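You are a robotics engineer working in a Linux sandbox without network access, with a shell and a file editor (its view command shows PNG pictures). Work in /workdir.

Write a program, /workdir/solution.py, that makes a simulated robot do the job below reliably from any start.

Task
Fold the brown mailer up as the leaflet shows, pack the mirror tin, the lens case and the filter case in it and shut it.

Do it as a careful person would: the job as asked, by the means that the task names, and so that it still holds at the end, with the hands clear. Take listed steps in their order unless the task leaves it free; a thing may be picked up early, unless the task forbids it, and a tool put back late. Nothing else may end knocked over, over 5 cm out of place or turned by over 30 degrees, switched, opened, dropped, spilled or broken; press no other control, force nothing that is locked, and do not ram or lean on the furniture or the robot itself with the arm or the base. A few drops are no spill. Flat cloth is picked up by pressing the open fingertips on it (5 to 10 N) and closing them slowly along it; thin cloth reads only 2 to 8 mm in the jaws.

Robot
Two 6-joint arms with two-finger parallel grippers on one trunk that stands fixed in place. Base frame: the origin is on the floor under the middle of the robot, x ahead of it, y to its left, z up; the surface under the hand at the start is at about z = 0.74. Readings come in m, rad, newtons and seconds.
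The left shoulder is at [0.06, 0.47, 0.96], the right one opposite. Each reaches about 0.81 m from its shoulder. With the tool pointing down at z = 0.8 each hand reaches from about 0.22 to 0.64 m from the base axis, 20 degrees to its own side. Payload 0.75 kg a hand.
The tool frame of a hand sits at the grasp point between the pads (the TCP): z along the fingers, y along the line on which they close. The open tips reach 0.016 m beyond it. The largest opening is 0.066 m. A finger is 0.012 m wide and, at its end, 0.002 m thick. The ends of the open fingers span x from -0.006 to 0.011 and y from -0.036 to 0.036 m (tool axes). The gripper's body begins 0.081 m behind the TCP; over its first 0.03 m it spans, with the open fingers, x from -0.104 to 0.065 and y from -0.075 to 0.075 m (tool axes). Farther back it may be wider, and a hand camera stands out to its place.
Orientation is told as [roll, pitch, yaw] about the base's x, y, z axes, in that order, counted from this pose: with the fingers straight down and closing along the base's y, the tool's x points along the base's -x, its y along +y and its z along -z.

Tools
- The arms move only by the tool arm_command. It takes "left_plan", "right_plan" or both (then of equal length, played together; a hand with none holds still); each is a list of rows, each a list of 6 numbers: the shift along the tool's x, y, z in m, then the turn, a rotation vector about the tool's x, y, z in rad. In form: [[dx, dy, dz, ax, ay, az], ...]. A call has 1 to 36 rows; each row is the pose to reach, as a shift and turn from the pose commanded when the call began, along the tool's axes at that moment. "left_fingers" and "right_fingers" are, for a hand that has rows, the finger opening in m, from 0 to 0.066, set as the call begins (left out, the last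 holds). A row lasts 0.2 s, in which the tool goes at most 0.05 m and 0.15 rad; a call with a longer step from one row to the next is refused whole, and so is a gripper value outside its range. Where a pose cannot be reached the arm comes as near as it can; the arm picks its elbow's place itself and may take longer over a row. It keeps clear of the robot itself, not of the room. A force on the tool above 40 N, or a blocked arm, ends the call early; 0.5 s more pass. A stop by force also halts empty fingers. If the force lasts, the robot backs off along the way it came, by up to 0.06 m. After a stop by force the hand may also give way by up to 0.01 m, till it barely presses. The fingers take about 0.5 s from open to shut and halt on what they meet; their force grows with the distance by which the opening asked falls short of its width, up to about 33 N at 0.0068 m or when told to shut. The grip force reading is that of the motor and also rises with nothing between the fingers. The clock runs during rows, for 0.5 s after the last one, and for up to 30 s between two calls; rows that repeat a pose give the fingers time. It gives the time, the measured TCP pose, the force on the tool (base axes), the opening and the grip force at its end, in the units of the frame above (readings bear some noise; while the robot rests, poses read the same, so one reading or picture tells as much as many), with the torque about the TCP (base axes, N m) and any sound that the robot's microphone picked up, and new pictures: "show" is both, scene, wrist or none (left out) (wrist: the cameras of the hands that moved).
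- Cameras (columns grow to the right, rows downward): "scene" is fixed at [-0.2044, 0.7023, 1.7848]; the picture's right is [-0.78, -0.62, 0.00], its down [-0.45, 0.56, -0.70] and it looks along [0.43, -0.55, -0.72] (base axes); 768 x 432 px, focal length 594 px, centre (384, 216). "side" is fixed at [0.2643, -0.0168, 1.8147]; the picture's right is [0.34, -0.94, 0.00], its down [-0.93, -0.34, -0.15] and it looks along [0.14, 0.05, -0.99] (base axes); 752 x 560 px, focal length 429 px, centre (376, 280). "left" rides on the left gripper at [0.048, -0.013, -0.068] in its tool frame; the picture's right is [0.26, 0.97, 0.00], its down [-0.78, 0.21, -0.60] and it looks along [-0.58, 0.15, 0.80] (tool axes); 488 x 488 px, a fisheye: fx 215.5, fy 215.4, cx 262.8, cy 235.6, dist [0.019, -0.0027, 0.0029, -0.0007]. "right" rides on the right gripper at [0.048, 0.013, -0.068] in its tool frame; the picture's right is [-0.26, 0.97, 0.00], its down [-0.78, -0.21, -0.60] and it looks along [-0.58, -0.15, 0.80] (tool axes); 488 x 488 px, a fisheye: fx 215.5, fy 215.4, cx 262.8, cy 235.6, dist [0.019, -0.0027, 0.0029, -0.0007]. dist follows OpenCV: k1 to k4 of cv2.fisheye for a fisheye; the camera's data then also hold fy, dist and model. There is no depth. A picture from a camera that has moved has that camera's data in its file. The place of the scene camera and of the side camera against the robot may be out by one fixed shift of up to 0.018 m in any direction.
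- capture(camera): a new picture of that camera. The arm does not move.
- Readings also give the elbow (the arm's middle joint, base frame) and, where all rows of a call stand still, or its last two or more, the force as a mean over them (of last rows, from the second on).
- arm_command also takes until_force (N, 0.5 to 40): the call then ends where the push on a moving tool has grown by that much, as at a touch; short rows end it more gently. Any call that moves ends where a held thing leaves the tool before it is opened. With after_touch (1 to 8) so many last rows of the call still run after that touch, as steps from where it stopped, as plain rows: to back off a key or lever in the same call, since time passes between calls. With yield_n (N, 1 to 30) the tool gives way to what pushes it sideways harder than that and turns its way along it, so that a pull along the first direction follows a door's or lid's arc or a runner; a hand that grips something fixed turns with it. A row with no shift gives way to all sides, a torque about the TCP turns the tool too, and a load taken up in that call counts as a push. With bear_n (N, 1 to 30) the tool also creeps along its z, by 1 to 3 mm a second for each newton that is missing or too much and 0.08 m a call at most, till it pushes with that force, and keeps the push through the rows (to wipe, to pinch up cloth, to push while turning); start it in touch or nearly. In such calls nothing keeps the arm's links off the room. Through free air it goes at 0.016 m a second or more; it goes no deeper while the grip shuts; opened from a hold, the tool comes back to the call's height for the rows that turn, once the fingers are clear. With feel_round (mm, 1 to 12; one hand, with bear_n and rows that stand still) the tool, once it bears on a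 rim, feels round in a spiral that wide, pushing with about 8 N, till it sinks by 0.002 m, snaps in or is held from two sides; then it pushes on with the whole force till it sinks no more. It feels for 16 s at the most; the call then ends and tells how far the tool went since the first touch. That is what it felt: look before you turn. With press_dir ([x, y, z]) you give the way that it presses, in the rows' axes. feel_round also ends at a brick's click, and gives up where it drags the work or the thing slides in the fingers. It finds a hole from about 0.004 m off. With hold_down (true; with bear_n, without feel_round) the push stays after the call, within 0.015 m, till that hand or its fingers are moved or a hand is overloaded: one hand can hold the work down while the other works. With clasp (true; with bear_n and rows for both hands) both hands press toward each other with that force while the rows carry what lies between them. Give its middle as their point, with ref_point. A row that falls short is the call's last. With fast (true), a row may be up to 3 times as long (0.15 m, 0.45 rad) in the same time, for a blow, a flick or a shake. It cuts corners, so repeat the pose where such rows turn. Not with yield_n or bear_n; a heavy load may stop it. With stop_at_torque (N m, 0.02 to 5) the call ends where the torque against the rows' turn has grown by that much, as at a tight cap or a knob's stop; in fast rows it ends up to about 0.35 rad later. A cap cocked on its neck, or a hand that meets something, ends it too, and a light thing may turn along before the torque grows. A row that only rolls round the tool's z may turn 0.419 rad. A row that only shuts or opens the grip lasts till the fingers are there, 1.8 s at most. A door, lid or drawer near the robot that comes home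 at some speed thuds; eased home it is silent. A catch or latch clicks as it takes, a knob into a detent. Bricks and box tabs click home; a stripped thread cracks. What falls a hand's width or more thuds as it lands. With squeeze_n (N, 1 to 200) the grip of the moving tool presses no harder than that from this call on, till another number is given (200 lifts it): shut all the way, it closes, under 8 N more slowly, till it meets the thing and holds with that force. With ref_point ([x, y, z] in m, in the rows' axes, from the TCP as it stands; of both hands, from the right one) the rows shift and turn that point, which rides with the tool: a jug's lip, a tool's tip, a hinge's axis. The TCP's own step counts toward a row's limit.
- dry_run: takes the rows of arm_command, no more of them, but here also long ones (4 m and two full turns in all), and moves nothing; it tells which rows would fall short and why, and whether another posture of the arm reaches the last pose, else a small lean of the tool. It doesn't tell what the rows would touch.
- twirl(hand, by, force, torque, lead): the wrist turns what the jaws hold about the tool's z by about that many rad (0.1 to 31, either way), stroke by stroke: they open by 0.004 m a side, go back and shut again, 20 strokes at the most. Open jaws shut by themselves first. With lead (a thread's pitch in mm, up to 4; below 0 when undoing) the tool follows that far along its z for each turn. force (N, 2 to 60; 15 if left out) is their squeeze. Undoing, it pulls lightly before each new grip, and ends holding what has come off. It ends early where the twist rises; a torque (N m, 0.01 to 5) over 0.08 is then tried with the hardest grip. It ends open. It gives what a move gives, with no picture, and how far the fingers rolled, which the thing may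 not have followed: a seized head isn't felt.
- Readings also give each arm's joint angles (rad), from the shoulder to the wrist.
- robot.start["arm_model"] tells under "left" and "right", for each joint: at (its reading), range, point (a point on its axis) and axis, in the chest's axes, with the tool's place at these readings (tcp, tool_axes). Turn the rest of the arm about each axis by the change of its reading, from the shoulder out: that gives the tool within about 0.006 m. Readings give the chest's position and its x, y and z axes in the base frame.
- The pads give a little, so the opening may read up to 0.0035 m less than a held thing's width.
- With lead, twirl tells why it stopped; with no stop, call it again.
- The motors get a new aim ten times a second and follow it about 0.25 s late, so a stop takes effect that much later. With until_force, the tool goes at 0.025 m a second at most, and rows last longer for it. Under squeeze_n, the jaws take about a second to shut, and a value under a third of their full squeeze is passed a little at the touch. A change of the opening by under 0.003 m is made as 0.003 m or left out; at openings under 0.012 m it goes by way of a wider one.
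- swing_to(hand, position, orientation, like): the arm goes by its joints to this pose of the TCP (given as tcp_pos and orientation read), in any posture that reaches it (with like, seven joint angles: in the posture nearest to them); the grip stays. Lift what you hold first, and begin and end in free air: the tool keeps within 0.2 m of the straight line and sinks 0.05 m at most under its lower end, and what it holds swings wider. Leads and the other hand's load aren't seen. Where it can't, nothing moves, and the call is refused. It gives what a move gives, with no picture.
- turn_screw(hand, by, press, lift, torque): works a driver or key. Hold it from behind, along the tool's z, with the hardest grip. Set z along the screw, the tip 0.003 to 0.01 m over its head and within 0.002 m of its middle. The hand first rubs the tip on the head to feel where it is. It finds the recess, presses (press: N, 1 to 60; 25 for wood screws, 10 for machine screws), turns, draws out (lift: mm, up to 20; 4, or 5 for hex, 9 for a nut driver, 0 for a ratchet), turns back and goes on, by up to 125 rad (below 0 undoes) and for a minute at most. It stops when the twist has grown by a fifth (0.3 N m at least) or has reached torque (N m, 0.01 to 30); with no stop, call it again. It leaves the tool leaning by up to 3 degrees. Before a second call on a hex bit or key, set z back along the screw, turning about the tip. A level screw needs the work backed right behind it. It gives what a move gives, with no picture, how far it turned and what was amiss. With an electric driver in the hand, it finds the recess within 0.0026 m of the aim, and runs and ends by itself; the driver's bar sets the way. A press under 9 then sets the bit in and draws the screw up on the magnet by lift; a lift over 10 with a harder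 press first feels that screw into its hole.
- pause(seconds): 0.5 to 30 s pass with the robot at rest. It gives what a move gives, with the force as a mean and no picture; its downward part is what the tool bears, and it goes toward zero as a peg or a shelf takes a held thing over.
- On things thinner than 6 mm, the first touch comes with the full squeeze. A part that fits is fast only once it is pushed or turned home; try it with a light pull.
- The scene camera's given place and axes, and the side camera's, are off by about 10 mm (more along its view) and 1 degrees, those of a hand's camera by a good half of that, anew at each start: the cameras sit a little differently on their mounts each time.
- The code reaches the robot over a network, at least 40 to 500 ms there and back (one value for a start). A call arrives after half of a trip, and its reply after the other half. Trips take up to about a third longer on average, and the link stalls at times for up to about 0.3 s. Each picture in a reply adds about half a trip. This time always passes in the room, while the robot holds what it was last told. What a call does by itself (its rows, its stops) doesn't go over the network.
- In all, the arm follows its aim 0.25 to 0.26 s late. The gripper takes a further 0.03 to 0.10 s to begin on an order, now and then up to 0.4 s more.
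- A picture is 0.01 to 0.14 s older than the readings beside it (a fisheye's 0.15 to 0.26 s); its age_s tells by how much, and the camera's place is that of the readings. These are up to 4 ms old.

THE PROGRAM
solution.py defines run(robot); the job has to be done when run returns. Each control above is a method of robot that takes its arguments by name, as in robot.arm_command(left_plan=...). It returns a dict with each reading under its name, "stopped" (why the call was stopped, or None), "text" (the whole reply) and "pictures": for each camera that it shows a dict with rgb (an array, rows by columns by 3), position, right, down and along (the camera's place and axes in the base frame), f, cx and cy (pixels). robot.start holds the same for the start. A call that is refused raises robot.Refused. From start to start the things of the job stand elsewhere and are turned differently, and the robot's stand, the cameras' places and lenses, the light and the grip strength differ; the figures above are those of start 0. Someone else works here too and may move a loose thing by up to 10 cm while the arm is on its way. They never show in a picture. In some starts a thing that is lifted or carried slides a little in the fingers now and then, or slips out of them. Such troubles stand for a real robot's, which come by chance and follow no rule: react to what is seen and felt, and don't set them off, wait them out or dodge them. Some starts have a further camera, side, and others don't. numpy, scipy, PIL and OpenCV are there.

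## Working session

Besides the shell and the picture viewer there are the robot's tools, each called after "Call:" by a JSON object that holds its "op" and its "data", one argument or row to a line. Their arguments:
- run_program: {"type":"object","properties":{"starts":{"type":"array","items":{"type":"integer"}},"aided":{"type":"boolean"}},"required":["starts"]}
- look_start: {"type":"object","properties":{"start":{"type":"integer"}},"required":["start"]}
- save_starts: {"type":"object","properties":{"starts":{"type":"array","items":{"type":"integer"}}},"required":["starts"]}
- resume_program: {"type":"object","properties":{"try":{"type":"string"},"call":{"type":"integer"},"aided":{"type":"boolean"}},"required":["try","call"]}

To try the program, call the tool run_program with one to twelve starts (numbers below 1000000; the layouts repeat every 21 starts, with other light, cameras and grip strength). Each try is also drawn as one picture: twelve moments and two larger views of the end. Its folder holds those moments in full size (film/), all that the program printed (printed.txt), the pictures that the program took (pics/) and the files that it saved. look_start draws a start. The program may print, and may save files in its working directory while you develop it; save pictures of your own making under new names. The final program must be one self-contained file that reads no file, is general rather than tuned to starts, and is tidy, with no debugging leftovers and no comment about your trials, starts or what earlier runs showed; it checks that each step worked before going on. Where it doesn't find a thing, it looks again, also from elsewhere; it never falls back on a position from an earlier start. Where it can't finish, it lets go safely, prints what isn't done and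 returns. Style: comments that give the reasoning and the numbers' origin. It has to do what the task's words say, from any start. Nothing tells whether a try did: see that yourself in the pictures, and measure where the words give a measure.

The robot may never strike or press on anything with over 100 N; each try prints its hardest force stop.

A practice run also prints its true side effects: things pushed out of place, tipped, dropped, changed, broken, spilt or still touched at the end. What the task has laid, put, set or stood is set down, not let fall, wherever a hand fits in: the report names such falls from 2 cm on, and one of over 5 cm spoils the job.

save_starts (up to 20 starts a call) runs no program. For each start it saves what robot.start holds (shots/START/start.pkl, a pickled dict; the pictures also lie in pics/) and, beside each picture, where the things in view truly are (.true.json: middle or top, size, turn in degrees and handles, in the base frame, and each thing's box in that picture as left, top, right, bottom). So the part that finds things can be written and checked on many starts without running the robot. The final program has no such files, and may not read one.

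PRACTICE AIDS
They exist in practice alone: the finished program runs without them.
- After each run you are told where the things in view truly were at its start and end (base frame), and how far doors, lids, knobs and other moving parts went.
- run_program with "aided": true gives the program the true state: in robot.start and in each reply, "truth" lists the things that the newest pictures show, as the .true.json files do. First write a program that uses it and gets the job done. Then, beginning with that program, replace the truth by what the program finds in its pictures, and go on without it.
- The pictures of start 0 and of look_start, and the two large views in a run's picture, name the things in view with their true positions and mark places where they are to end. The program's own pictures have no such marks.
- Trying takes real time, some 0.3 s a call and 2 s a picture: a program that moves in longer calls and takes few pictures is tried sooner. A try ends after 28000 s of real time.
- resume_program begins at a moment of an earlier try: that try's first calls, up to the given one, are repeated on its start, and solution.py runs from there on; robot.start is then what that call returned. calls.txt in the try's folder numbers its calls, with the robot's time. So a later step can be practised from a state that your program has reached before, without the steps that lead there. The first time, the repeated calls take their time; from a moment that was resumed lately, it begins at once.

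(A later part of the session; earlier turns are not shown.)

```bash
cd /workdir; cat src/z_exp1.py src/z_dev.py; cat build.py; for s in 26 35 24; do echo "== $s"; cut -c1-230 runs/069_start$s/log.txt; done
```

```text
_call=Rig.call
def call(self,name,**k):
    try: r=_call(self,name,**k)
    except Trouble as t: note('REFUSED',t); raise
    Dev.calls+=1; absorb(r)
    fr=[f for f in traceback.extract_stack() if f.name not in('call','play','move','go','lower','<module>','wrapper','pictures','pictures_from')][-1]
    Dev.log.append(dict(n=Dev.calls,where='%s:%d'%(fr.name,fr.lineno),t=r['time_s'],stopped=r['stopped'],heard=re.findall(r'heard:.*',r['text']),
        **{h:dict(q=self.joints(h),off=self.arms[h].offsets,goal=self.arms[h].goal,push=self.arms[h].push,F=r[h+'_wrist_force'],M=r[h+'_torque'],w=self.opening(h),moved=h+'_plan' in k) for h in HANDS},truth=true_mailer()))
    if r['stopped'] or 'out of reach' in r['text']: note('  STOP',Dev.calls,Dev.log[-1]['where'],str(r['stopped'] or re.findall('.*out of reach.*',r['text']))[:130])
    if any('click' not in h for h in Dev.log[-1]['heard']): note('  HEARD',Dev.calls,Dev.log[-1]['where'],Dev.log[-1]['heard'])
    return r
Rig.call=call
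def film(rig):
    if Dev.T:
        for cam in ('scene','side'):
            try: absorb(rig.robot.capture(camera=cam)); Dev.calls+=1
            except rig.robot.Refused: pass
def checkpoint(job):
    pickle.dump(dict(arms={h:a.__dict__ for h,a in job.rig.arms.items()},job={k:v for k,v in job.__dict__.items() if k not in('rig','sightings')},T=Dev.T,calls=Dev.calls,stage=Dev.stage),open('state_%03d.pkl'%Dev.calls,'wb'))
    pickle.dump(Dev.log,open('trace.pkl','wb'))
_follow=follow_mailer
def follow_mailer(views,*a):
    r=_follow(views,*a); Dev.views+=views; Dev.shares.append(round(float(r[1]),2)); return r
_best=Plan.best
def best(s,sc):
    r=_best(s,sc); Dev.score=r[3]; return r
Plan.best=best
_look=Job.look
def look(self,changes):
    Dev.fresh=set(); Dev.views=[]; Dev.shares=[]; before=dict(self.mailer)
    try: _look(self,changes)
    finally:
        film(self.rig); t,m=true_mailer(),self.mailer; keep('look',Dev.views,before=before,changes=changes,fit=m,step=Dev.tag); checkpoint(self)
        Dev.shares=[s for s in Dev.shares if s<.93]; err=' '.join('%s%+.0f'%(SHORT[n],m[n]-t[n]) for n in HINGES if abs(m[n]-t[n])>4 and NAMES[n] in Dev.fresh) if t else ''
        note(Dev.calls,'%.0fs'%self.rig.last['time_s'],Dev.tag,brief(t or m),'|',' '.join('%.0f'%wrap(m[k]-t[k]) for k in PLACE) if t else '',err,*Dev.shares)
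Job.look=look
_attempt=Job.attempt
def attempt(self,step,hand):
    Dev.tag=getattr(step,'func',step).__name__+' '+hand[0]
    def logged(*a):
        try: return step(*a)
        except Trouble as t: note('  TROUBLE',Dev.calls,t,[f.name for f in traceback.extract_tb(t.__traceback__)][1:4]); raise
    _attempt(self,logged,hand)
Job.attempt=attempt
_find=find_thing
def find_thing(name,views,allowed,packed=False):
    r=_find(name,views,allowed,packed)
    if not packed:
        if len(views)==1: keep('hover',views,name=name)
        note('  %s%d'%(name[:4],len(views)),None if r is None else (r-true_thing(name)*[1,1,0 if not Dev.T else 1]).round().tolist(),'%.2f'%Dev.score)
    elif name=='mirror tin': keep('inside',views)
    return r
_calibrate=calibrate
def calibrate(arms,mounts,sightings,places):
    r=_calibrate(arms,mounts,sightings,places); Dev.cal='%d %.1f %.1f'%(len(sightings),np.median(r[1]),r[1].max()); return r
_survey=Job.survey
def survey(self,views=()):
    V=_survey(self,views); keep('survey',V); Dev.tag='survey '+Dev.cal; return V
Job.survey=survey
_inside=Job.look_inside
def look_inside(self):
    _inside(self); m=true_mailer(); checkpoint(self)
    note('  inside',{n[:4]:p.round().tolist() for n,p in self.packed.items()},[(n[:4],*(rot_z(-m['yaw'])@(A(Dev.T[n]['centre'])*1e3-[m['x'],m['y'],740])).round().tolist(),round(wrap(Dev.T[n]['yaw']-m['yaw']))) for n in self.packed] if m else '')
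Job.look_inside=look_inside
def staged(i,f):
    def g(job):
        Dev.stage=i
        try: f(job)
        except Trouble as t: note('HELD UP',t,Dev.calls); raise
    return g
def run(robot):
    job=Job(robot); absorb(robot.start); number=int(os.getcwd().split('start')[-1])
    if number in RESUME:
        d=pickle.load(open(RESUME[number],'rb'))
        for h in HANDS: job.rig.arms[h].__dict__.update(d['arms'][h])
        job.__dict__.update(d['job']); Dev.T=d['T']; Dev.calls=d['calls']; Dev.stage=d['stage']
        if os.path.exists('/workdir/hook.py'): exec(open('/workdir/hook.py').read(),dict(globals(),job=job,number=number))
    try: print('left',job.work([(n,staged(i,f)) for i,(n,f) in enumerate(STAGES)][Dev.stage:]),job.rig.last['time_s'])
    finally: pickle.dump(Dev.log,open('trace.pkl','wb'))
# ---- development only
import pickle, time, traceback, os
np.set_printoptions(precision=2, suppress=True, linewidth=200)
NAMES={'front':'front wall','back':'back wall','lid':'lid','tuck':'tuck flap'}
for _h in HANDS:
    for _a,_b in (('front ear','front ear'),('back ear','back ear'),('wing','lid wing'),('outer','outer wall'),('top','wall top'),('inner','inner wall')): NAMES[f'{_h} {_a}']=f'{_h} {_b}'
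SHORT={n:''.join(w[0] for w in n.split()) for n in HINGES}
class Dev:
    T={}; calls=0; n=0; log=[]; fresh=set(); tag=''; views=[]; shares=[]; stage=0; score=0
def note(*a):
    with open('log.txt','a') as f: print(*a,file=f)
def absorb(r):
    t=r.get('truth')
    if t is None: return
    for x in (t['things'] if isinstance(t,dict) else t):
        n=x['name'].replace('brown mailer ',''); Dev.T[n]=x; Dev.fresh.add(n)
def true_mailer():
    if 'brown mailer' not in Dev.T: return None
    m=Dev.T['brown mailer']; s=flat_mailer(m['centre'][0]*1e3,m['centre'][1]*1e3,m['yaw'])
    for n,t in NAMES.items():
        if t in Dev.T: s[n]=float(Dev.T[t]['now'])
    return s
def true_thing(name):
    t=Dev.T.get(name); return A([t['centre'][0]*1e3,t['centre'][1]*1e3,t['yaw']]) if t else np.zeros(3)
def brief(s,stale=False): return '%.0f %.0f %.0f '%(s['x'],s['y'],s['yaw'])+' '.join('%s%.0f%s'%(SHORT[n],s[n],'?' if stale and NAMES[n] not in Dev.fresh else '') for n in HINGES if abs(s[n])>2.5)
def freeze(v): return dict(hand=v.arm.hand,lens=v.lens,q=v.q,opening=v.opening,offsets=v.arm.offsets,mount=v.arm.mount)
def thaw(d,arm=None):
    if arm is None: arm=Arm(d['hand']); arm.offsets,arm.mount=d['offsets'],d['mount']
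    h=d['hand']; return View(arm,{'pictures':{h:d['lens']},h+'_joint angles':np.insert(d['q'],2,0),h+'_grip_width':d['opening']/1e3})
def keep(kind,views,**k):
    pickle.dump(dict(views=[freeze(v) for v in views],T=dict(Dev.T),fresh=set(Dev.fresh),truth=true_mailer(),call=Dev.calls,**k),open('%s_%03d.pkl'%(kind,Dev.calls),'wb'))
import sys,glob
# build.py -> final program;  build.py exp1 [run:call ...] -> with the development harness
parts=[open(f).read().rstrip('\n') for f in sorted(glob.glob('/workdir/src/[a-y]_*.py'))]
if len(sys.argv)>1:
    res={int(a.split(':')[0].split('start')[1]):'/workdir/runs/%s/state_%03d.pkl'%(a.split(':')[0],int(a.split(':')[1])) for a in sys.argv[2:]}
    parts+=[open('/workdir/src/z_dev.py').read(),'RESUME=%r'%res,open('/workdir/src/z_%s.py'%sys.argv[1]).read()]
open('/workdir/solution.py','w').write('\n\n\n'.join(parts).rstrip('\n')+'\n')
== 26
  lens18 [5.0, -3.0, -1.0] 0.65
  filt18 [3.0, -2.0, -1.0] 0.58
  mirr18 [5.0, -4.0, 167.0] 0.71
21 59s survey 12 0.6 1.5 396 126 -126  | 6 -3 -0 
  filt1 [5.0, -2.0, -1.0] 0.76
34 82s park l 396 126 -126  | 6 -3 -0 
39 92s drag l 325 30 -127  | 5 -3 -0 
44 102s drag l 318 7 -97  | 5 -3 -0 
49 111s drag l 314 2 -91  | 5 -3 -1 
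  lens16 [7.0, -5.0, -1.0] 0.59
  filt16 [3.0, -3.0, -1.0] 0.46
  mirr16 [7.0, -4.0, 167.0] 0.74
68 170s survey 24 0.9 1.7 314 2 -91  | 5 -3 -1 
79 195s crease_wing r 316 1 -91 rw16 | 5 -3 -1 
91 224s lift_back r 318 2 -90 b38 rw17 | 5 -3 -0  0.92
  STOP 94 fold_back:1040 stopped in row 7 (left hand): the force on the tool passed its limit at 40 N (the readings are from after the stop); the commanded
  TROUBLE 94 a hand met too much force ['fold_back', 'go', 'move']
105 244s fold_back r 319 2 -90 b37 rw17 | 5 -3 0 
117 283s fold_back r 319 2 -90 b85 l13 rw17 | 5 -4 -0 rw+15
122 291s drag l 380 3 -90 b85 l13 rw17 | 5 -4 -1 
132 308s crease_front r 383 3 -90 b77 l11 rw17 | 5 -4 -0 
142 326s crease_front r 386 3 -89 b76 l11 rw17 | 5 -4 -1 
152 343s crease_front l 390 3 -90 b76 l11 rw17 | 5 -4 -0 
  STOP 158 crease_front:1061 stopped in row 4 (left hand): the held thing left the tool; the commanded pose is now the measured one
167 366s crease_front l 392 2 -90 f14 b76 l11 rw17 | 5 -4 -0 
177 386s lift_front l 396 2 -90 f44 b74 l11 rw13 | 4 -4 -0 
188 421s fold_front l 406 1 -93 f90 b75 l11 lfe-19 rfe-19 rw13 | 5 -4 0 
204 453s fold_ear r 407 1 -92 f84 b75 l11 lfe-19 rfe95 rw14 | 4 -4 0  0.92
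220 485s fold_ear r 405 0 -93 f84 b77 l9 lfe-19 rfe95 rbe94 rw14 | 5 -4 -0 
236 518s fold_ear l 407 0 -93 f83 b77 l9 lfe94 rfe95 rbe94 rw14 | 5 -4 -1 
252 550s fold_ear l 404 1 -92 f83 b74 l9 lfe94 lbe95 rfe95 rbe94 rw12 | 5 -4 -0 
267 584s lean_lid r 402 0 -94 f82 b83 l-9 lfe94 lbe94 rfe95 rbe94 | 4 -4 -0 
284 621s crease_side r 404 3 -94 f89 b81 l-8 lfe94 lbe94 rfe95 rbe94 rt7 ri10 | 4 -5 -0 
301 660s lift_side r 404 3 -93 f88 b79 l-8 lfe94 lbe94 rfe95 rbe94 ro41 rt8 ri11 | 5 -4 -1  0.92
329 718s roll_side r 407 2 -93 f87 b82 l-7 lfe94 lbe90 rfe90 rbe90 ro90 rt75 ri104 | 4 -4 -1 lbe+5 rt+15 ri-14 0.92
338 738s seat_side r 408 3 -93 f89 b83 l-7 lfe94 lbe90 rfe89 rbe89 ro90 rt88 ri92 | 4 -4 -1 lbe+5
355 774s crease_side l 407 1 -93 f90 b88 l-7 lfe94 lbe90 lt11 li3 rfe89 rbe89 ro90 rt88 ri92 | 4 -4 -0 lbe+5 0.91
372 812s lift_side l 407 -1 -93 f89 b88 l-7 lfe94 lbe90 lo39 lt12 li4 rfe89 rbe89 ro90 rt88 ri92 | 5 -4 -0 lbe+5 lt-5 0.9
398 867s roll_side l 407 0 -92 f90 b89 l-7 lfe90 lbe90 lo90 lt79 li100 rfe89 rbe89 ro90 rt87 ri92 | 4 -4 -1 lt+11 li-10
407 887s seat_side l 407 1 -92 f90 b89 l-7 lfe89 lbe90 lo90 lt94 li85 rfe89 rbe89 ro90 rt87 ri92 | 4 -4 -1 li+5
  mirr1 [5.0, -4.0, 167.0] 0.75
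422 916s put_in l 407 1 -92 f90 b89 l-7 lfe89 lbe90 lo90 lt94 li85 rfe89 rbe89 ro90 rt87 ri92 | 5 -4 -1 li+5
  inside {'mirr': [-22.0, 16.0]} [('mirr', -22.0, 15.0, 11.0, 133)]
431 941s push_to_end r 406 0 -92 f90 b89 l-7 lfe89 lbe89 lo90 lt94 li85 rfe89 rbe89 ro90 rt87 ri92 | 5 -4 -1 li+5
  inside {'mirr': [-48.0, 15.0]} [('mirr', -48.0, 15.0, 11.0, 134)]
  lens1 [7.0, -3.0, -1.0] 0.85
448 982s put_in l 406 0 -92 f90 b89 l-7 lfe89 lbe89 lo90 lt94 li85 rfe89 rbe89 ro90 rt87 ri92 | 5 -4 -1 li+5
  inside {'lens': [24.0, 15.0], 'mirr': [-48.0, 15.0]} [('lens', 22.0, 15.0, 11.0, 0), ('mirr', -48.0, 15.0, 11.0, 134)]
457 1008s push_to_end l 406 0 -92 f90 b89 l-7 lfe89 lbe89 lo90 lt94 li85 rfe89 rbe89 ro90 rt87 ri92 | 5 -3 -1 li+5
  inside {'lens': [48.0, 14.0], 'mirr': [-48.0, 15.0]} [('lens', 46.0, 14.0, 11.0, 0), ('mirr', -49.0, 15.0, 11.0, 134)]
  filt1 [3.0, -5.0, -1.0] 0.79
474 1050s put_in l 406 0 -92 f90 b89 l-7 lfe89 lbe89 lo90 lt94 li85 rfe89 rbe89 ro90 rt87 ri92 | 5 -3 -1 li+5
  inside {'lens': [47.0, 14.0], 'filt': [3.0, -2.0], 'mirr': [-48.0, 15.0]} [('lens', 46.0, 14.0, 11.0, 0), ('filt', 2.0, -3.0, 11.0, -91), ('mirr', -49.0, 15.0, 11.0, 134)]
494 1091s fold_wing r 408 4 -93 f90 b91 lfe89 lbe89 lo90 lt94 li86 rfe89 rbe90 rw17 ro90 rt87 ri92 | 4 -4 -0 li+4
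512 1120s fold_wing r 409 3 -93 f90 b90 lfe89 lbe89 lo90 lt93 li86 rfe89 rbe90 rw94 ro90 rt87 ri92 | 4 -4 -0 li+4
530 1151s fold_wing l 409 0 -93 f90 b90 lfe89 lbe89 lw94 lo90 lt93 li87 rfe89 rbe90 rw94 ro90 rt87 ri93 | 4 -4 -0 
543 1184s fold_tuck l 412 0 -95 f90 b90 t52 lfe89 lbe89 lw94 lo90 lt93 li87 rfe90 rbe90 rw94 ro90 rt87 ri93 | 5 -4 -0 
558 1214s shut_lid l 409 0 -95 f89 b91 l92 t88 lfe89 lbe89 lw94 lo90 lt92 li87 rfe89 rbe90 rw94 ro90 rt86 ri93 | 5 -3 -1 
== 35
  lens18 [8.0, -7.0, -93.0] 0.62
  filt18 [-1.0, -7.0, 0.0] 0.64
  mirr18 [5.0, -13.0, 172.0] 0.63
21 60s survey 12 1.1 1.8 399 7 146  | 5 -9 -1 
  lens1 [10.0, -7.0, -93.0] 0.81
34 80s park l 399 7 146  | 5 -9 -1 
  filt1 [-1.0, -7.0, 0.0] 0.80
47 101s park l 399 7 146  | 5 -9 -1 
  mirr1 [7.0, -13.0, 172.0] 0.72
60 121s park l 399 7 146  | 5 -9 -1 
65 131s drag l 363 44 178  | 4 -9 -1 
70 142s drag l 340 43 -146  | 5 -7 -1 
75 152s drag l 318 26 -120  | 5 -8 -1 
80 162s drag l 319 12 -95  | 4 -7 -1 
85 170s drag l 314 7 -90  | 5 -7 -2 
  lens16 [12.0, -11.0, 178.0] 0.49
  filt16 [-4.0, -9.0, -1.0] 0.53
  mirr16 [11.0, -11.0, 157.0] 0.66
104 226s survey 24 1.2 2.1 314 7 -90  | 4 -7 -2 
115 249s crease_wing r 315 7 -90 rw16 | 4 -7 -1 
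127 281s lift_back r 316 7 -90 b39 rw17 | 4 -7 -1  0.9
139 320s fold_back r 316 6 -90 b85 l14 rw17 | 4 -7 -1 
144 328s drag l 381 9 -89 b85 l14 rw16 | 4 -9 -1 
154 345s crease_front r 384 9 -89 f12 b76 l13 rw16 | 4 -9 -1 
164 364s lift_front r 389 9 -86 f42 b76 l13 rw16 | 3 -9 -1 
  STOP 167 fold_front:1093 stopped in row 9 (left hand): the force on the tool passed its limit at 40 N (the readings are from after the stop); the commanded
  TROUBLE 167 a hand met too much force ['fold_front', 'go', 'move']
178 384s fold_front r 390 9 -86 f42 b76 l13 rw16 | 3 -9 -1 
189 418s fold_front r 396 9 -85 f91 b76 l13 lfe-21 rfe-21 rw16 | 4 -9 -1 
205 451s fold_ear r 395 10 -84 f84 b76 l13 lfe-21 rfe94 rw16 | 4 -9 -1 
221 484s fold_ear r 393 8 -86 f84 b77 l10 lfe-21 rfe94 rbe95 rw16 | 4 -8 -1 
237 516s fold_ear l 393 8 -86 f83 b77 l10 lfe94 rfe94 rbe95 rw16 | 4 -9 -1 
253 549s fold_ear l 392 8 -85 f83 b77 l10 lfe94 lbe94 rfe94 rbe95 rw12 | 4 -9 -1 
268 582s lean_lid r 389 6 -88 f83 b82 l-10 lfe94 lbe94 rfe94 rbe95 | 4 -8 -1 
285 618s crease_side r 389 8 -87 f90 b80 l-10 lfe94 lbe94 rfe94 rbe95 ri18 | 4 -9 -2 rt+5 ri-4
302 657s lift_side r 392 7 -87 f89 b79 l-10 lfe94 lbe94 rfe94 rbe95 ro38 ri18 | 3 -8 -1 rt+5 ri-6
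330 714s roll_side r 390 6 -87 f87 b82 l-10 lfe94 lbe90 rfe90 rbe90 ro90 rt77 ri102 | 3 -9 -2 lbe+5 rt+13 ri-12
339 733s seat_side r 390 6 -87 f89 b83 l-10 lfe94 lbe90 rfe89 rbe89 ro90 rt88 ri91 | 3 -9 -1 lbe+5
356 769s crease_side l 390 5 -88 f90 b88 l-10 lfe94 lbe90 lt10 li4 rfe89 rbe89 ro90 rt88 ri92 | 3 -8 -1 lbe+5
373 807s lift_side l 390 3 -88 f89 b88 l-9 lfe94 lbe90 lo42 lt12 li5 rfe89 rbe89 ro90 rt88 ri92 | 3 -9 -2 lbe+5
399 862s roll_side l 391 4 -89 f89 b89 l-9 lfe89 lbe89 lo90 lt86 li93 rfe89 rbe89 ro90 rt87 ri92 | 3 -9 -1 
408 881s seat_side l 391 4 -89 f89 b89 l-9 lfe89 lbe89 lo90 lt94 li85 rfe89 rbe89 ro90 rt87 ri92 | 3 -9 -1 lt-4 li+5
  mirr1 [13.0, -11.0, 157.0] 0.65
423 911s put_in l 391 4 -89 f89 b89 l-9 lfe89 lbe89 lo90 lt94 li85 rfe89 rbe89 ro90 rt87 ri92 | 4 -9 -1 lt-4 li+5
  inside {'mirr': [-24.0, 20.0]} [('mirr', -25.0, 18.0, 11.0, 127)]
432 935s push_to_end r 391 3 -89 f89 b89 l-9 lfe89 lbe89 lo90 lt94 li85 rfe89 rbe89 ro90 rt87 ri92 | 4 -9 -1 lt-4 li+5
  inside {'mirr': [-47.0, 18.0]} [('mirr', -48.0, 17.0, 11.0, 128)]
  lens1 [14.0, -7.0, 178.0] 0.88
449 976s put_in l 391 3 -89 f89 b89 l-9 lfe89 lbe89 lo90 lt94 li85 rfe89 rbe89 ro90 rt87 ri92 | 3 -9 -1 lt-4 li+5
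  inside {'lens': [25.0, 18.0], 'mirr': [-47.0, 18.0]} [('lens', 23.0, 17.0, 11.0, 90), ('mirr', -48.0, 17.0, 11.0, 128)]
458 1002s push_to_end l 390 4 -89 f89 b89 l-9 lfe89 lbe89 lo90 lt94 li85 rfe89 rbe89 ro90 rt87 ri92 | 5 -9 -1 lt-4 li+5
  inside {'lens': [46.0, 19.0], 'mirr': [-46.0, 19.0]} [('lens', 45.0, 17.0, 11.0, 90), ('mirr', -48.0, 18.0, 11.0, 128)]
  filt1 [-4.0, -11.0, -1.0] 0.85
475 1042s put_in l 390 4 -89 f89 b89 l-9 lfe89 lbe89 lo90 lt94 li85 rfe89 rbe89 ro90 rt87 ri92 | 5 -9 -1 lt-4 li+5
  inside {'lens': [46.0, 18.0], 'filt': [-0.0, -2.0], 'mirr': [-46.0, 18.0]} [('lens', 44.0, 17.0, 11.0, 90), ('filt', -0.0, -2.0, 11.0, -90), ('mirr', -48.0, 18.0, 11.0, 128)]
495 1082s fold_wing r 393 2 -89 f89 b90 l-9 lfe89 lbe89 lo90 lt93 li86 rfe89 rbe89 rw94 ro90 rt87 ri92 | 4 -8 -1 
513 1110s fold_wing l 392 3 -89 f90 b90 l-10 lfe89 lbe89 lw94 lo90 lt93 li87 rfe89 rbe89 rw94 ro90 rt86 ri93 | 3 -9 -1 
526 1143s fold_tuck l 395 1 -91 f90 b90 l-6 t50 lfe89 lbe89 lw94 lo90 lt93 li87 rfe89 rbe89 rw94 ro90 rt95 ri84 | 4 -9 -1 rt-5 ri+6
541 1173s shut_lid l 395 0 -93 f89 b91 l92 t88 lfe89 lbe89 lw94 lo90 lt92 li87 rfe89 rbe89 rw94 ro90 rt94 ri85 | 4 -9 -1 l-4 ri+5
== 24
  lens18 [-6.0, 7.0, 182.0] 0.62
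  filt18 [6.0, 9.0, 2.0] 0.54
  mirr18 [-2.0, 5.0, 66.0] 0.82
21 66s survey 12 0.9 1.9 482 209 110  | 0 8 1 
  filt1 [8.0, 9.0, 2.0] 0.73
34 93s park l 482 209 110  | 0 9 1 
39 111s drag l 392 19 110  | 3 7 1 
44 123s drag l 376 24 144  | 4 7 1 
49 135s drag l 362 32 178  | 2 7 1 
54 147s drag l 332 29 -142  | 3 6 1 
59 158s drag l 319 13 -120  | 4 6 1 
64 169s drag l 319 -2 -96  | 3 6 1 
69 180s drag l 313 -5 -93  | 4 6 1 
  lens16 [-8.0, 3.0, 182.0] 0.62
  filt16 [9.0, 9.0, 2.0] 0.53
  mirr16 [-4.0, 5.0, 66.0] 0.72
88 245s survey 24 0.9 2.0 313 -5 -93  | 3 6 1 
  mirr1 [-4.0, 5.0, 66.0] 0.72
101 267s park l 313 -5 -93  | 3 6 1 
112 295s crease_wing r 313 -5 -93 rw15 | 3 6 1 
124 327s lift_back r 315 -5 -92 b37 rw17 | 3 6 1 
136 369s fold_back r 316 -5 -91 b85 l13 rw17 | 2 6 1 
141 380s drag l 384 -8 -91 b85 l13 rw17 | 3 8 1 
151 400s crease_front r 389 -7 -90 f12 b76 l12 rw17 | 3 7 1 
161 423s lift_front r 392 -6 -88 f44 b76 l12 rw17 | 2 7 1 
172 461s fold_front r 397 -6 -86 f92 b76 l11 lfe-25 rfe-25 rw16 | 3 8 0 
188 498s fold_ear r 396 -6 -86 f84 b76 l11 lfe-25 rfe95 rw16 | 3 7 1 
204 534s fold_ear r 395 -8 -87 f83 b75 l9 lfe-25 rfe95 rbe94 rw16 | 3 8 1 
220 571s fold_ear l 396 -7 -87 f83 b75 l9 lfe95 rfe95 rbe94 rw16 | 3 7 0 
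236 608s fold_ear l 395 -6 -87 f83 b76 l9 lfe95 lbe94 rfe95 rbe94 rw12 | 2 7 1 
251 646s lean_lid r 392 -7 -89 f81 b82 l-13 lfe95 lbe94 rfe95 rbe94 | 2 7 1 
268 689s crease_side r 391 -7 -89 f90 b79 l-13 lfe95 lbe94 rfe95 rbe94 rt7 ri6 | 3 7 1 
285 732s lift_side r 391 -6 -88 f89 b78 l-13 lfe95 lbe94 rfe95 rbe94 ro42 rt9 ri8 | 3 7 1 
311 793s roll_side r 395 -8 -88 f89 b88 l-13 lfe95 lbe88 rfe89 rbe89 ro90 rt84 ri95 | 3 7 1 lbe+6 rt+6 ri-5
320 815s seat_side r 395 -8 -88 f89 b88 l-13 lfe95 lbe88 rfe89 rbe89 ro90 rt95 ri85 | 3 7 1 lbe+6 rt-5 ri+5
337 856s crease_side l 394 -7 -88 f90 b88 l-13 lfe95 lbe88 lt8 li7 rfe89 rbe89 ro90 rt94 ri85 | 3 7 1 lbe+6 ri+5
354 899s lift_side l 394 -8 -88 f90 b89 l-12 lfe95 lbe90 lo42 lt10 li8 rfe89 rbe89 ro90 rt94 ri86 | 3 7 1 lbe+5 ri+4
380 960s roll_side l 392 -8 -87 f90 b89 l-12 lfe90 lbe90 lo90 lt88 li91 rfe89 rbe89 ro90 rt93 ri87 | 2 7 0 
389 982s seat_side l 392 -8 -87 f90 b89 l-12 lfe90 lbe90 lo90 lt94 li85 rfe89 rbe89 ro90 rt93 ri87 | 3 7 0 lt-4 li+5
  mirr1 [-4.0, 5.0, 52.0] 0.76
  TROUBLE 393 the mirror tin is not in the fingers ['put_in', '__enter__', 'carrying']
400 1008s put_in l 392 -8 -87 f90 b89 l-12 lfe90 lbe90 lo90 lt94 li85 rfe89 rbe89 ro90 rt93 ri87 | 3 7 0 lt-4 li+5
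  inside {} []
412 1036s carry r 388 -8 -91 f90 b89 l-12 lfe89 lbe89 lo90 lt94 li85 rfe89 rbe89 ro90 rt93 ri87 | 3 8 1 lt-4 li+5
  mirr1 [-7.0, 5.0, 112.0] 0.45
  mirr1 [-3.0, 5.0, 112.0] 0.76
428 1072s put_in l 388 -8 -91 f90 b89 l-12 lfe89 lbe89 lo90 lt94 li85 rfe89 rbe89 ro90 rt93 ri87 | 3 8 1 lt-4 li+5
  inside {'mirr': [-23.0, 16.0]} [('mirr', -23.0, 16.0, 11.0, -171)]
437 1099s push_to_end r 388 -8 -91 f90 b89 l-12 lfe89 lbe89 lo90 lt94 li85 rfe89 rbe89 ro90 rt93 ri87 | 3 7 1 lt-4 li+5
  inside {'mirr': [-46.0, 16.0]} [('mirr', -46.0, 14.0, 11.0, -171)]
  lens1 [-6.0, 5.0, 182.0] 0.84
454 1143s put_in l 388 -8 -91 f90 b89 l-12 lfe89 lbe89 lo90 lt94 li85 rfe89 rbe89 ro90 rt93 ri87 | 3 7 1 lt-4 li+5
  inside {'lens': [24.0, 16.0], 'mirr': [-46.0, 16.0]} [('lens', 25.0, 14.0, 11.0, 179), ('mirr', -46.0, 14.0, 11.0, -171)]
463 1172s push_to_end l 387 -8 -91 f90 b89 l-12 lfe89 lbe89 lo90 lt94 li85 rfe89 rbe89 ro90 rt93 ri87 | 4 8 1 lt-4 li+5
  inside {'lens': [45.0, 16.0], 'mirr': [-47.0, 16.0]} [('lens', 44.0, 16.0, 11.0, -179), ('mirr', -47.0, 15.0, 11.0, -171)]
  filt1 [9.0, 7.0, 2.0] 0.76
480 1218s put_in l 387 -8 -91 f90 b89 l-12 lfe89 lbe89 lo90 lt94 li85 rfe89 rbe89 ro90 rt93 ri87 | 3 8 1 lt-4 li+5
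  inside {'lens': [45.0, 16.0], 'filt': [1.0, -2.0], 'mirr': [-47.0, 16.0]} [('lens', 44.0, 16.0, 11.0, -179), ('filt', 0.0, -3.0, 11.0, -91), ('mirr', -47.0, 15.0, 11.0, -171)]
500 1264s fold_wing r 386 -7 -91 f90 b90 l-12 lfe89 lbe89 lo90 lt93 li86 rfe89 rbe89 rw95 ro90 rt92 ri87 | 3 8 1 li+4
518 1298s fold_wing l 386 -7 -91 f90 b90 l-13 lfe89 lbe89 lw94 lo90 lt93 li86 rfe89 rbe89 rw95 ro90 rt91 ri88 | 2 8 1 
531 1334s fold_tuck l 388 -8 -92 f90 b90 l-9 t50 lfe89 lbe89 lw94 lo90 lt93 li87 rfe89 rbe89 rw95 ro90 rt95 ri84 | 3 7 1 rt-5 ri+6
  STOP 537 shut_lid:1440 stopped in row 4 (left hand): the held thing left the tool; the commanded pose is now the measured one
551 1374s shut_lid l 387 -10 -94 f89 b91 l92 t88 lfe89 lbe89 lw94 lo90 lt92 li87 rfe89 rbe89 rw94 ro90 rt95 ri84 | 3 8 1 l-4 rt-5 ri+6
```

```bash
cd /workdir; ls runs/069_start24 | grep -v -E "^(look|state|inside|hover|survey)_" ; ls start0/pics; ls *.png | head -40; cat runs/069_start24/printed.txt
```

```text
calls.txt
film
film.png
log.txt
pics
printed.txt
solution.py
trace.pkl
000_left.json
000_left.png
000_right.json
000_right.png
000_scene.json
000_scene.png
000_side.json
000_side.png
A step was broken off: the mirror tin is not in the fingers.
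left [] 1374.5ls: cannot access '*.png': No such file or directory
```

View /workdir/start0/pics/000_side.png

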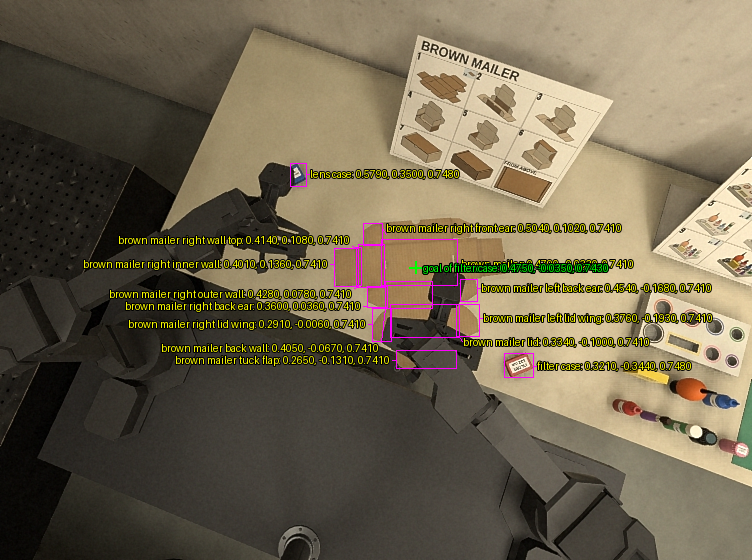

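```bash
cd /workdir; cp -r src src_069; python3 build.py; python3 -m pyflakes solution.py 2>&1 | head; wc solution.py; awk 'length>125' solution.py | wc -l; grep -n -i -E "open\(|pickle|truth|debug" solution.py; du -sh runs; df -h /workdir | tail -1
```

```text
python3.13: No module named pyflakes
 1876 12820 93848 solution.py
3
9.8G	runs
/dev/vda        252G   12G   70G  14% /
```

Call:
{"op": "run_program", "data": {
  "starts": [41,42,43,44,45,46,47,48,49,50],
  "aided": false
}}

```text
start 41: the program ran to its end; ended at 1216 s after 454 calls; force stops 0; side effects: none; picture: runs/070_start41/film.png
truly, at the start (base frame, m): brown mailer middle [0.426, -0.11, 0.741], turned 141.0 degrees; mirror tin middle [0.291, 0.131, 0.748], turned -139.0 degrees; brown mailer inside top [0.424, -0.113, 0.743], turned 141.0 degrees; lens case middle [0.343, 0.306, 0.748], turned -21.0 degrees; filter case middle [0.499, -0.353, 0.748], turned -176.0 degrees; brown mailer right front ear middle [0.389, 0.022, 0.741], turned to -0.0 degrees (shut 90.0, open 0.0); brown mailer right inner wall middle [0.282, 0.008, 0.741], turned to -0.0 degrees (shut 90.0, open 0.0); brown mailer right wall top middle [0.306, -0.012, 0.741], turned to -0.0 degrees (shut 90.0, open 0.0); brown mailer lid middle [0.325, -0.234, 0.741], turned to -0.0 degrees (shut 90.0, open 0.0); brown mailer back wall middle [0.375, -0.173, 0.741], turned to -0.0 degrees (shut 90.0, open 0.0); brown mailer right outer wall middle [0.331, -0.033, 0.741], turned to -0.0 degrees (shut 90.0, open 0.0); brown mailer left lid wing middle [0.405, -0.299, 0.741], turned to 0.0 degrees (shut 90.0, open 0.0); brown mailer tuck flap middle [0.278, -0.292, 0.741], turned to -0.0 degrees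 (shut 90.0, open 0.0); brown mailer left back ear middle [0.463, -0.243, 0.741], turned to 0.0 degrees (shut 90.0, open 0.0); brown mailer right lid wing middle [0.245, -0.169, 0.741], turned to 0.0 degrees (shut 90.0, open 0.0); brown mailer right back ear middle [0.289, -0.1, 0.741], turned to 0.0 degrees (shut 90.0, open 0.0)
truly, at the end (base frame, m): brown mailer middle [0.391, 0.002, 0.741], turned -88.0 degrees; mirror tin middle [0.402, 0.049, 0.751], turned 83.0 degrees; lens case middle [0.408, -0.04, 0.751], turned -177.0 degrees; filter case middle [0.389, 0.003, 0.751], turned 3.0 degrees; brown mailer right wall top middle [0.394, -0.088, 0.799], turned to 94.8 degrees (shut 90.0, open 0.0); brown mailer left wall top middle [0.388, 0.092, 0.799], turned to 92.7 degrees (shut 90.0, open 0.0); brown mailer right outer wall middle [0.394, -0.091, 0.771], turned to 89.5 degrees (shut 90.0, open 0.0); brown mailer right lid wing middle [0.395, -0.078, 0.776], turned to 93.9 degrees (shut 90.0, open 0.0); brown mailer right inner wall middle [0.394, -0.084, 0.771], turned to 84.4 degrees (shut 90.0, open 0.0); brown mailer left outer wall middle [0.388, 0.096, 0.771], turned to 89.5 degrees (shut 90.0, open 0.0); brown mailer right back ear middle [0.423, -0.087, 0.769], turned to 89.5 degrees (shut 90.0, open 0.0); brown mailer left lid wing middle [0.39, 0.083, 0.776], turned to 93.9 degrees (shut 90.0, open 0.0); brown mailer left inner wall middle [0.389, 0.089, 0.771], turned to 86.6 degrees (shut 90.0, open 0.0); brown mailer left back ear middle [0.417, 0.093, 0.769], turned to 89.5 degrees (shut 90.0, open 0.0); brown mailer left front ear middle [0.359, 0.091, 0.769], turned to 89.4 degrees (shut 90.0, open 0.0); brown mailer lid middle [0.392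, 0.002, 0.797], turned to 91.4 degrees (shut 90.0, open 0.0)
truly, parts that move: brown mailer right front ear turns from 90 (shut) to 0 (open) degrees: -0 at the start, -42.2 to 172 on the way, 89.4 at the end; brown mailer right inner wall turns from 90 (shut) to 0 (open) degrees: -0 at the start, -0 to 109.2 on the way, 84.4 at the end; brown mailer right wall top turns from 90 (shut) to 0 (open) degrees: -0 at the start, -0.1 to 99.4 on the way, 94.8 at the end; brown mailer lid turns from 90 (shut) to 0 (open) degrees: -0 at the start, -27.8 to 91.4 on the way, 91.4 at the end; brown mailer back wall turns from 90 (shut) to 0 (open) degrees: -0 at the start, -0 to 91.3 on the way, 91.3 at the end; brown mailer right outer wall turns from 90 (shut) to 0 (open) degrees: -0 at the start, -0 to 90.6 on the way, 89.5 at the end; brown mailer left lid wing turns from 90 (shut) to 0 (open) degrees: 0 at the start, -0.4 to 172 on the way, 93.9 at the end; brown mailer tuck flap turns from 90 (shut) to 0 (open) degrees: -0 at the start, -0 to 121.8 on the way, 88.1 at the end
A step was broken off: the mirror tin is not in the fingers.
The mailer is folded, packed and shut.

start 42: the program ran to its end; ended at 1173 s after 456 calls; force stops 0; side effects: none; picture: runs/070_start42/film.png
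truly, at the start (base frame, m): brown mailer middle [0.479, -0.033, 0.741], turned 115.0 degrees; mirror tin middle [0.416, 0.387, 0.748], turned -90.0 degrees; brown mailer inside top [0.475, -0.035, 0.743], turned 115.0 degrees; lens case middle [0.579, 0.35, 0.748], turned -40.0 degrees; filter case middle [0.321, -0.344, 0.748], turned 132.0 degrees; brown mailer lid middle [0.334, -0.1, 0.741], turned to -0.0 degrees (shut 90.0, open 0.0); brown mailer left lid wing middle [0.376, -0.193, 0.741], turned to 0.0 degrees (shut 90.0, open 0.0); brown mailer tuck flap middle [0.265, -0.131, 0.741], turned to -0.0 degrees (shut 90.0, open 0.0); brown mailer back wall middle [0.405, -0.067, 0.741], turned to -0.0 degrees (shut 90.0, open 0.0); brown mailer right inner wall middle [0.401, 0.136, 0.741], turned to -0.0 degrees (shut 90.0, open 0.0); brown mailer left back ear middle [0.454, -0.168, 0.741], turned to 0.0 degrees (shut 90.0, open 0.0); brown mailer right lid wing middle [0.291, -0.006, 0.741], turned to 0.0 degrees (shut 90.0, open 0.0); brown mailer right wall top middle [0.414, 0.108, 0.741], turned to -0.0 degrees (shut 90.0, open 0.0); brown mailer right outer wall middle [0.428, 0.078, 0.741], turned to -0.0 degrees (shut 90.0, open 0.0); brown mailer right back ear middle [0.36, 0.036, 0.741], turned to 0.0 degrees (shut 90.0, open 0.0); brown mailer right front ear middle [0.504, 0.102, 0.741], turned to -0.0 degrees (shut 90.0, open 0.0)
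truly, at the end (base frame, m): brown mailer middle [0.404, 0.006, 0.741], turned -91.0 degrees; mirror tin middle [0.421, 0.055, 0.751], turned 99.0 degrees; brown mailer inside top [0.408, 0.006, 0.743], turned -91.0 degrees; lens case middle [0.429, -0.049, 0.751], turned 178.0 degrees; filter case middle [0.4, 0.003, 0.751], turned 0.0 degrees; brown mailer left wall top middle [0.406, 0.096, 0.799], turned to 92.5 degrees (shut 90.0, open 0.0); brown mailer right wall top middle [0.402, -0.084, 0.799], turned to 93.7 degrees (shut 90.0, open 0.0); brown mailer left outer wall middle [0.406, 0.1, 0.771], turned to 89.5 degrees (shut 90.0, open 0.0); brown mailer left lid wing middle [0.407, 0.087, 0.776], turned to 93.1 degrees (shut 90.0, open 0.0); brown mailer left inner wall middle [0.406, 0.093, 0.771], turned to 86.8 degrees (shut 90.0, open 0.0); brown mailer left front ear middle [0.377, 0.097, 0.769], turned to 89.4 degrees (shut 90.0, open 0.0); brown mailer right outer wall middle [0.402, -0.087, 0.771], turned to 89.5 degrees (shut 90.0, open 0.0); brown mailer left back ear middle [0.435, 0.096, 0.769], turned to 89.5 degrees (shut 90.0, open 0.0); brown mailer right lid wing middle [0.403, -0.074, 0.776], turned to 93.6 degrees (shut 90.0, open 0.0); brown mailer right inner wall middle [0.402, -0.08, 0.771], turned to 85.6 degrees (shut 90.0, open 0.0); brown mailer right back ear middle [0.43, -0.085, 0.769], turned to 89.5 degrees (shut 90.0, open 0.0)
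truly, parts that move: brown mailer lid turns from 90 (shut) to 0 (open) degrees: -0 at the start, -26.7 to 91.4 on the way, 91.4 at the end; brown mailer left lid wing turns from 90 (shut) to 0 (open) degrees: 0 at the start, 0 to 172 on the way, 93.1 at the end; brown mailer tuck flap turns from 90 (shut) to 0 (open) degrees: -0 at the start, -0 to 123.9 on the way, 88.4 at the end; brown mailer back wall turns from 90 (shut) to 0 (open) degrees: -0 at the start, -0 to 91.3 on the way, 91.3 at the end; brown mailer right inner wall turns from 90 (shut) to 0 (open) degrees: -0 at the start, -0 to 108.7 on the way, 85.6 at the end; brown mailer left back ear turns from 90 (shut) to 0 (open) degrees: 0 at the start, -12.4 to 172 on the way, 89.5 at the end; brown mailer right lid wing turns from 90 (shut) to 0 (open) degrees: 0 at the start, -20.5 to 172 on the way, 93.6 at the end; brown mailer right wall top turns from 90 (shut) to 0 (open) degrees: -0 at the start, -0.1 to 99.4 on the way, 93.7 at the end
The mailer is folded, packed and shut.

start 43: the program ran to its end; ended at 1194 s after 471 calls; force stops 0; side effects: none; picture: runs/070_start43/film.png
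truly, at the start (base frame, m): brown mailer middle [0.326, 0.106, 0.741], turned -130.0 degrees; mirror tin middle [0.317, 0.327, 0.748], turned 178.0 degrees; brown mailer inside top [0.329, 0.103, 0.743], turned -130.0 degrees; lens case middle [0.363, 0.402, 0.748], turned -169.0 degrees; filter case middle [0.468, -0.187, 0.748], turned 139.0 degrees; brown mailer right outer wall middle [0.247, 0.011, 0.741], turned to -0.0 degrees (shut 90.0, open 0.0); brown mailer right back ear middle [0.315, -0.031, 0.741], turned to 0.0 degrees (shut 90.0, open 0.0); brown mailer right wall top middle [0.227, -0.013, 0.741], turned to -0.0 degrees (shut 90.0, open 0.0); brown mailer right inner wall middle [0.206, -0.037, 0.741], turned to -0.0 degrees (shut 90.0, open 0.0); brown mailer back wall middle [0.388, 0.054, 0.741], turned to -0.0 degrees (shut 90.0, open 0.0); brown mailer right front ear middle [0.193, 0.07, 0.741], turned to -0.0 degrees (shut 90.0, open 0.0); brown mailer right lid wing middle [0.382, -0.076, 0.741], turned to 0.0 degrees (shut 90.0, open 0.0); brown mailer front wall middle [0.264, 0.157, 0.741], turned to 0.0 degrees (shut 90.0, open 0.0); brown mailer lid middle [0.448, 0.003, 0.741], turned to -0.0 degrees (shut 90.0, open 0.0); brown mailer left back ear middle [0.459, 0.141, 0.741], turned to 0.0 degrees (shut 90.0, open 0.0); brown mailer left outer wall middle [0.404, 0.2, 0.741], turned to -0.0 degrees (shut 90.0, open 0.0)
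truly, at the end (base frame, m): brown mailer middle [0.405, 0.005, 0.741], turned -91.0 degrees; mirror tin middle [0.424, 0.054, 0.751], turned 26.0 degrees; brown mailer inside top [0.409, 0.005, 0.743], turned -91.0 degrees; lens case middle [0.423, -0.042, 0.751], turned -1.0 degrees; filter case middle [0.405, 0.004, 0.751], turned -1.0 degrees; brown mailer right wall top middle [0.403, -0.085, 0.799], turned to 94.8 degrees (shut 90.0, open 0.0); brown mailer left wall top middle [0.407, 0.095, 0.799], turned to 92.7 degrees (shut 90.0, open 0.0); brown mailer right outer wall middle [0.403, -0.089, 0.771], turned to 89.5 degrees (shut 90.0, open 0.0); brown mailer left outer wall middle [0.407, 0.098, 0.771], turned to 89.5 degrees (shut 90.0, open 0.0); brown mailer right lid wing middle [0.404, -0.076, 0.776], turned to 93.4 degrees (shut 90.0, open 0.0); brown mailer right inner wall middle [0.403, -0.081, 0.771], turned to 84.4 degrees (shut 90.0, open 0.0); brown mailer right back ear middle [0.431, -0.086, 0.769], turned to 89.5 degrees (shut 90.0, open 0.0); brown mailer left lid wing middle [0.408, 0.086, 0.776], turned to 93.3 degrees (shut 90.0, open 0.0); brown mailer left inner wall middle [0.407, 0.091, 0.771], turned to 86.6 degrees (shut 90.0, open 0.0); brown mailer right front ear middle [0.373, -0.085, 0.769], turned to 89.4 degrees (shut 90.0, open 0.0); brown mailer left front ear middle [0.377, 0.096, 0.769], turned to 89.4 degrees (shut 90.0, open 0.0)
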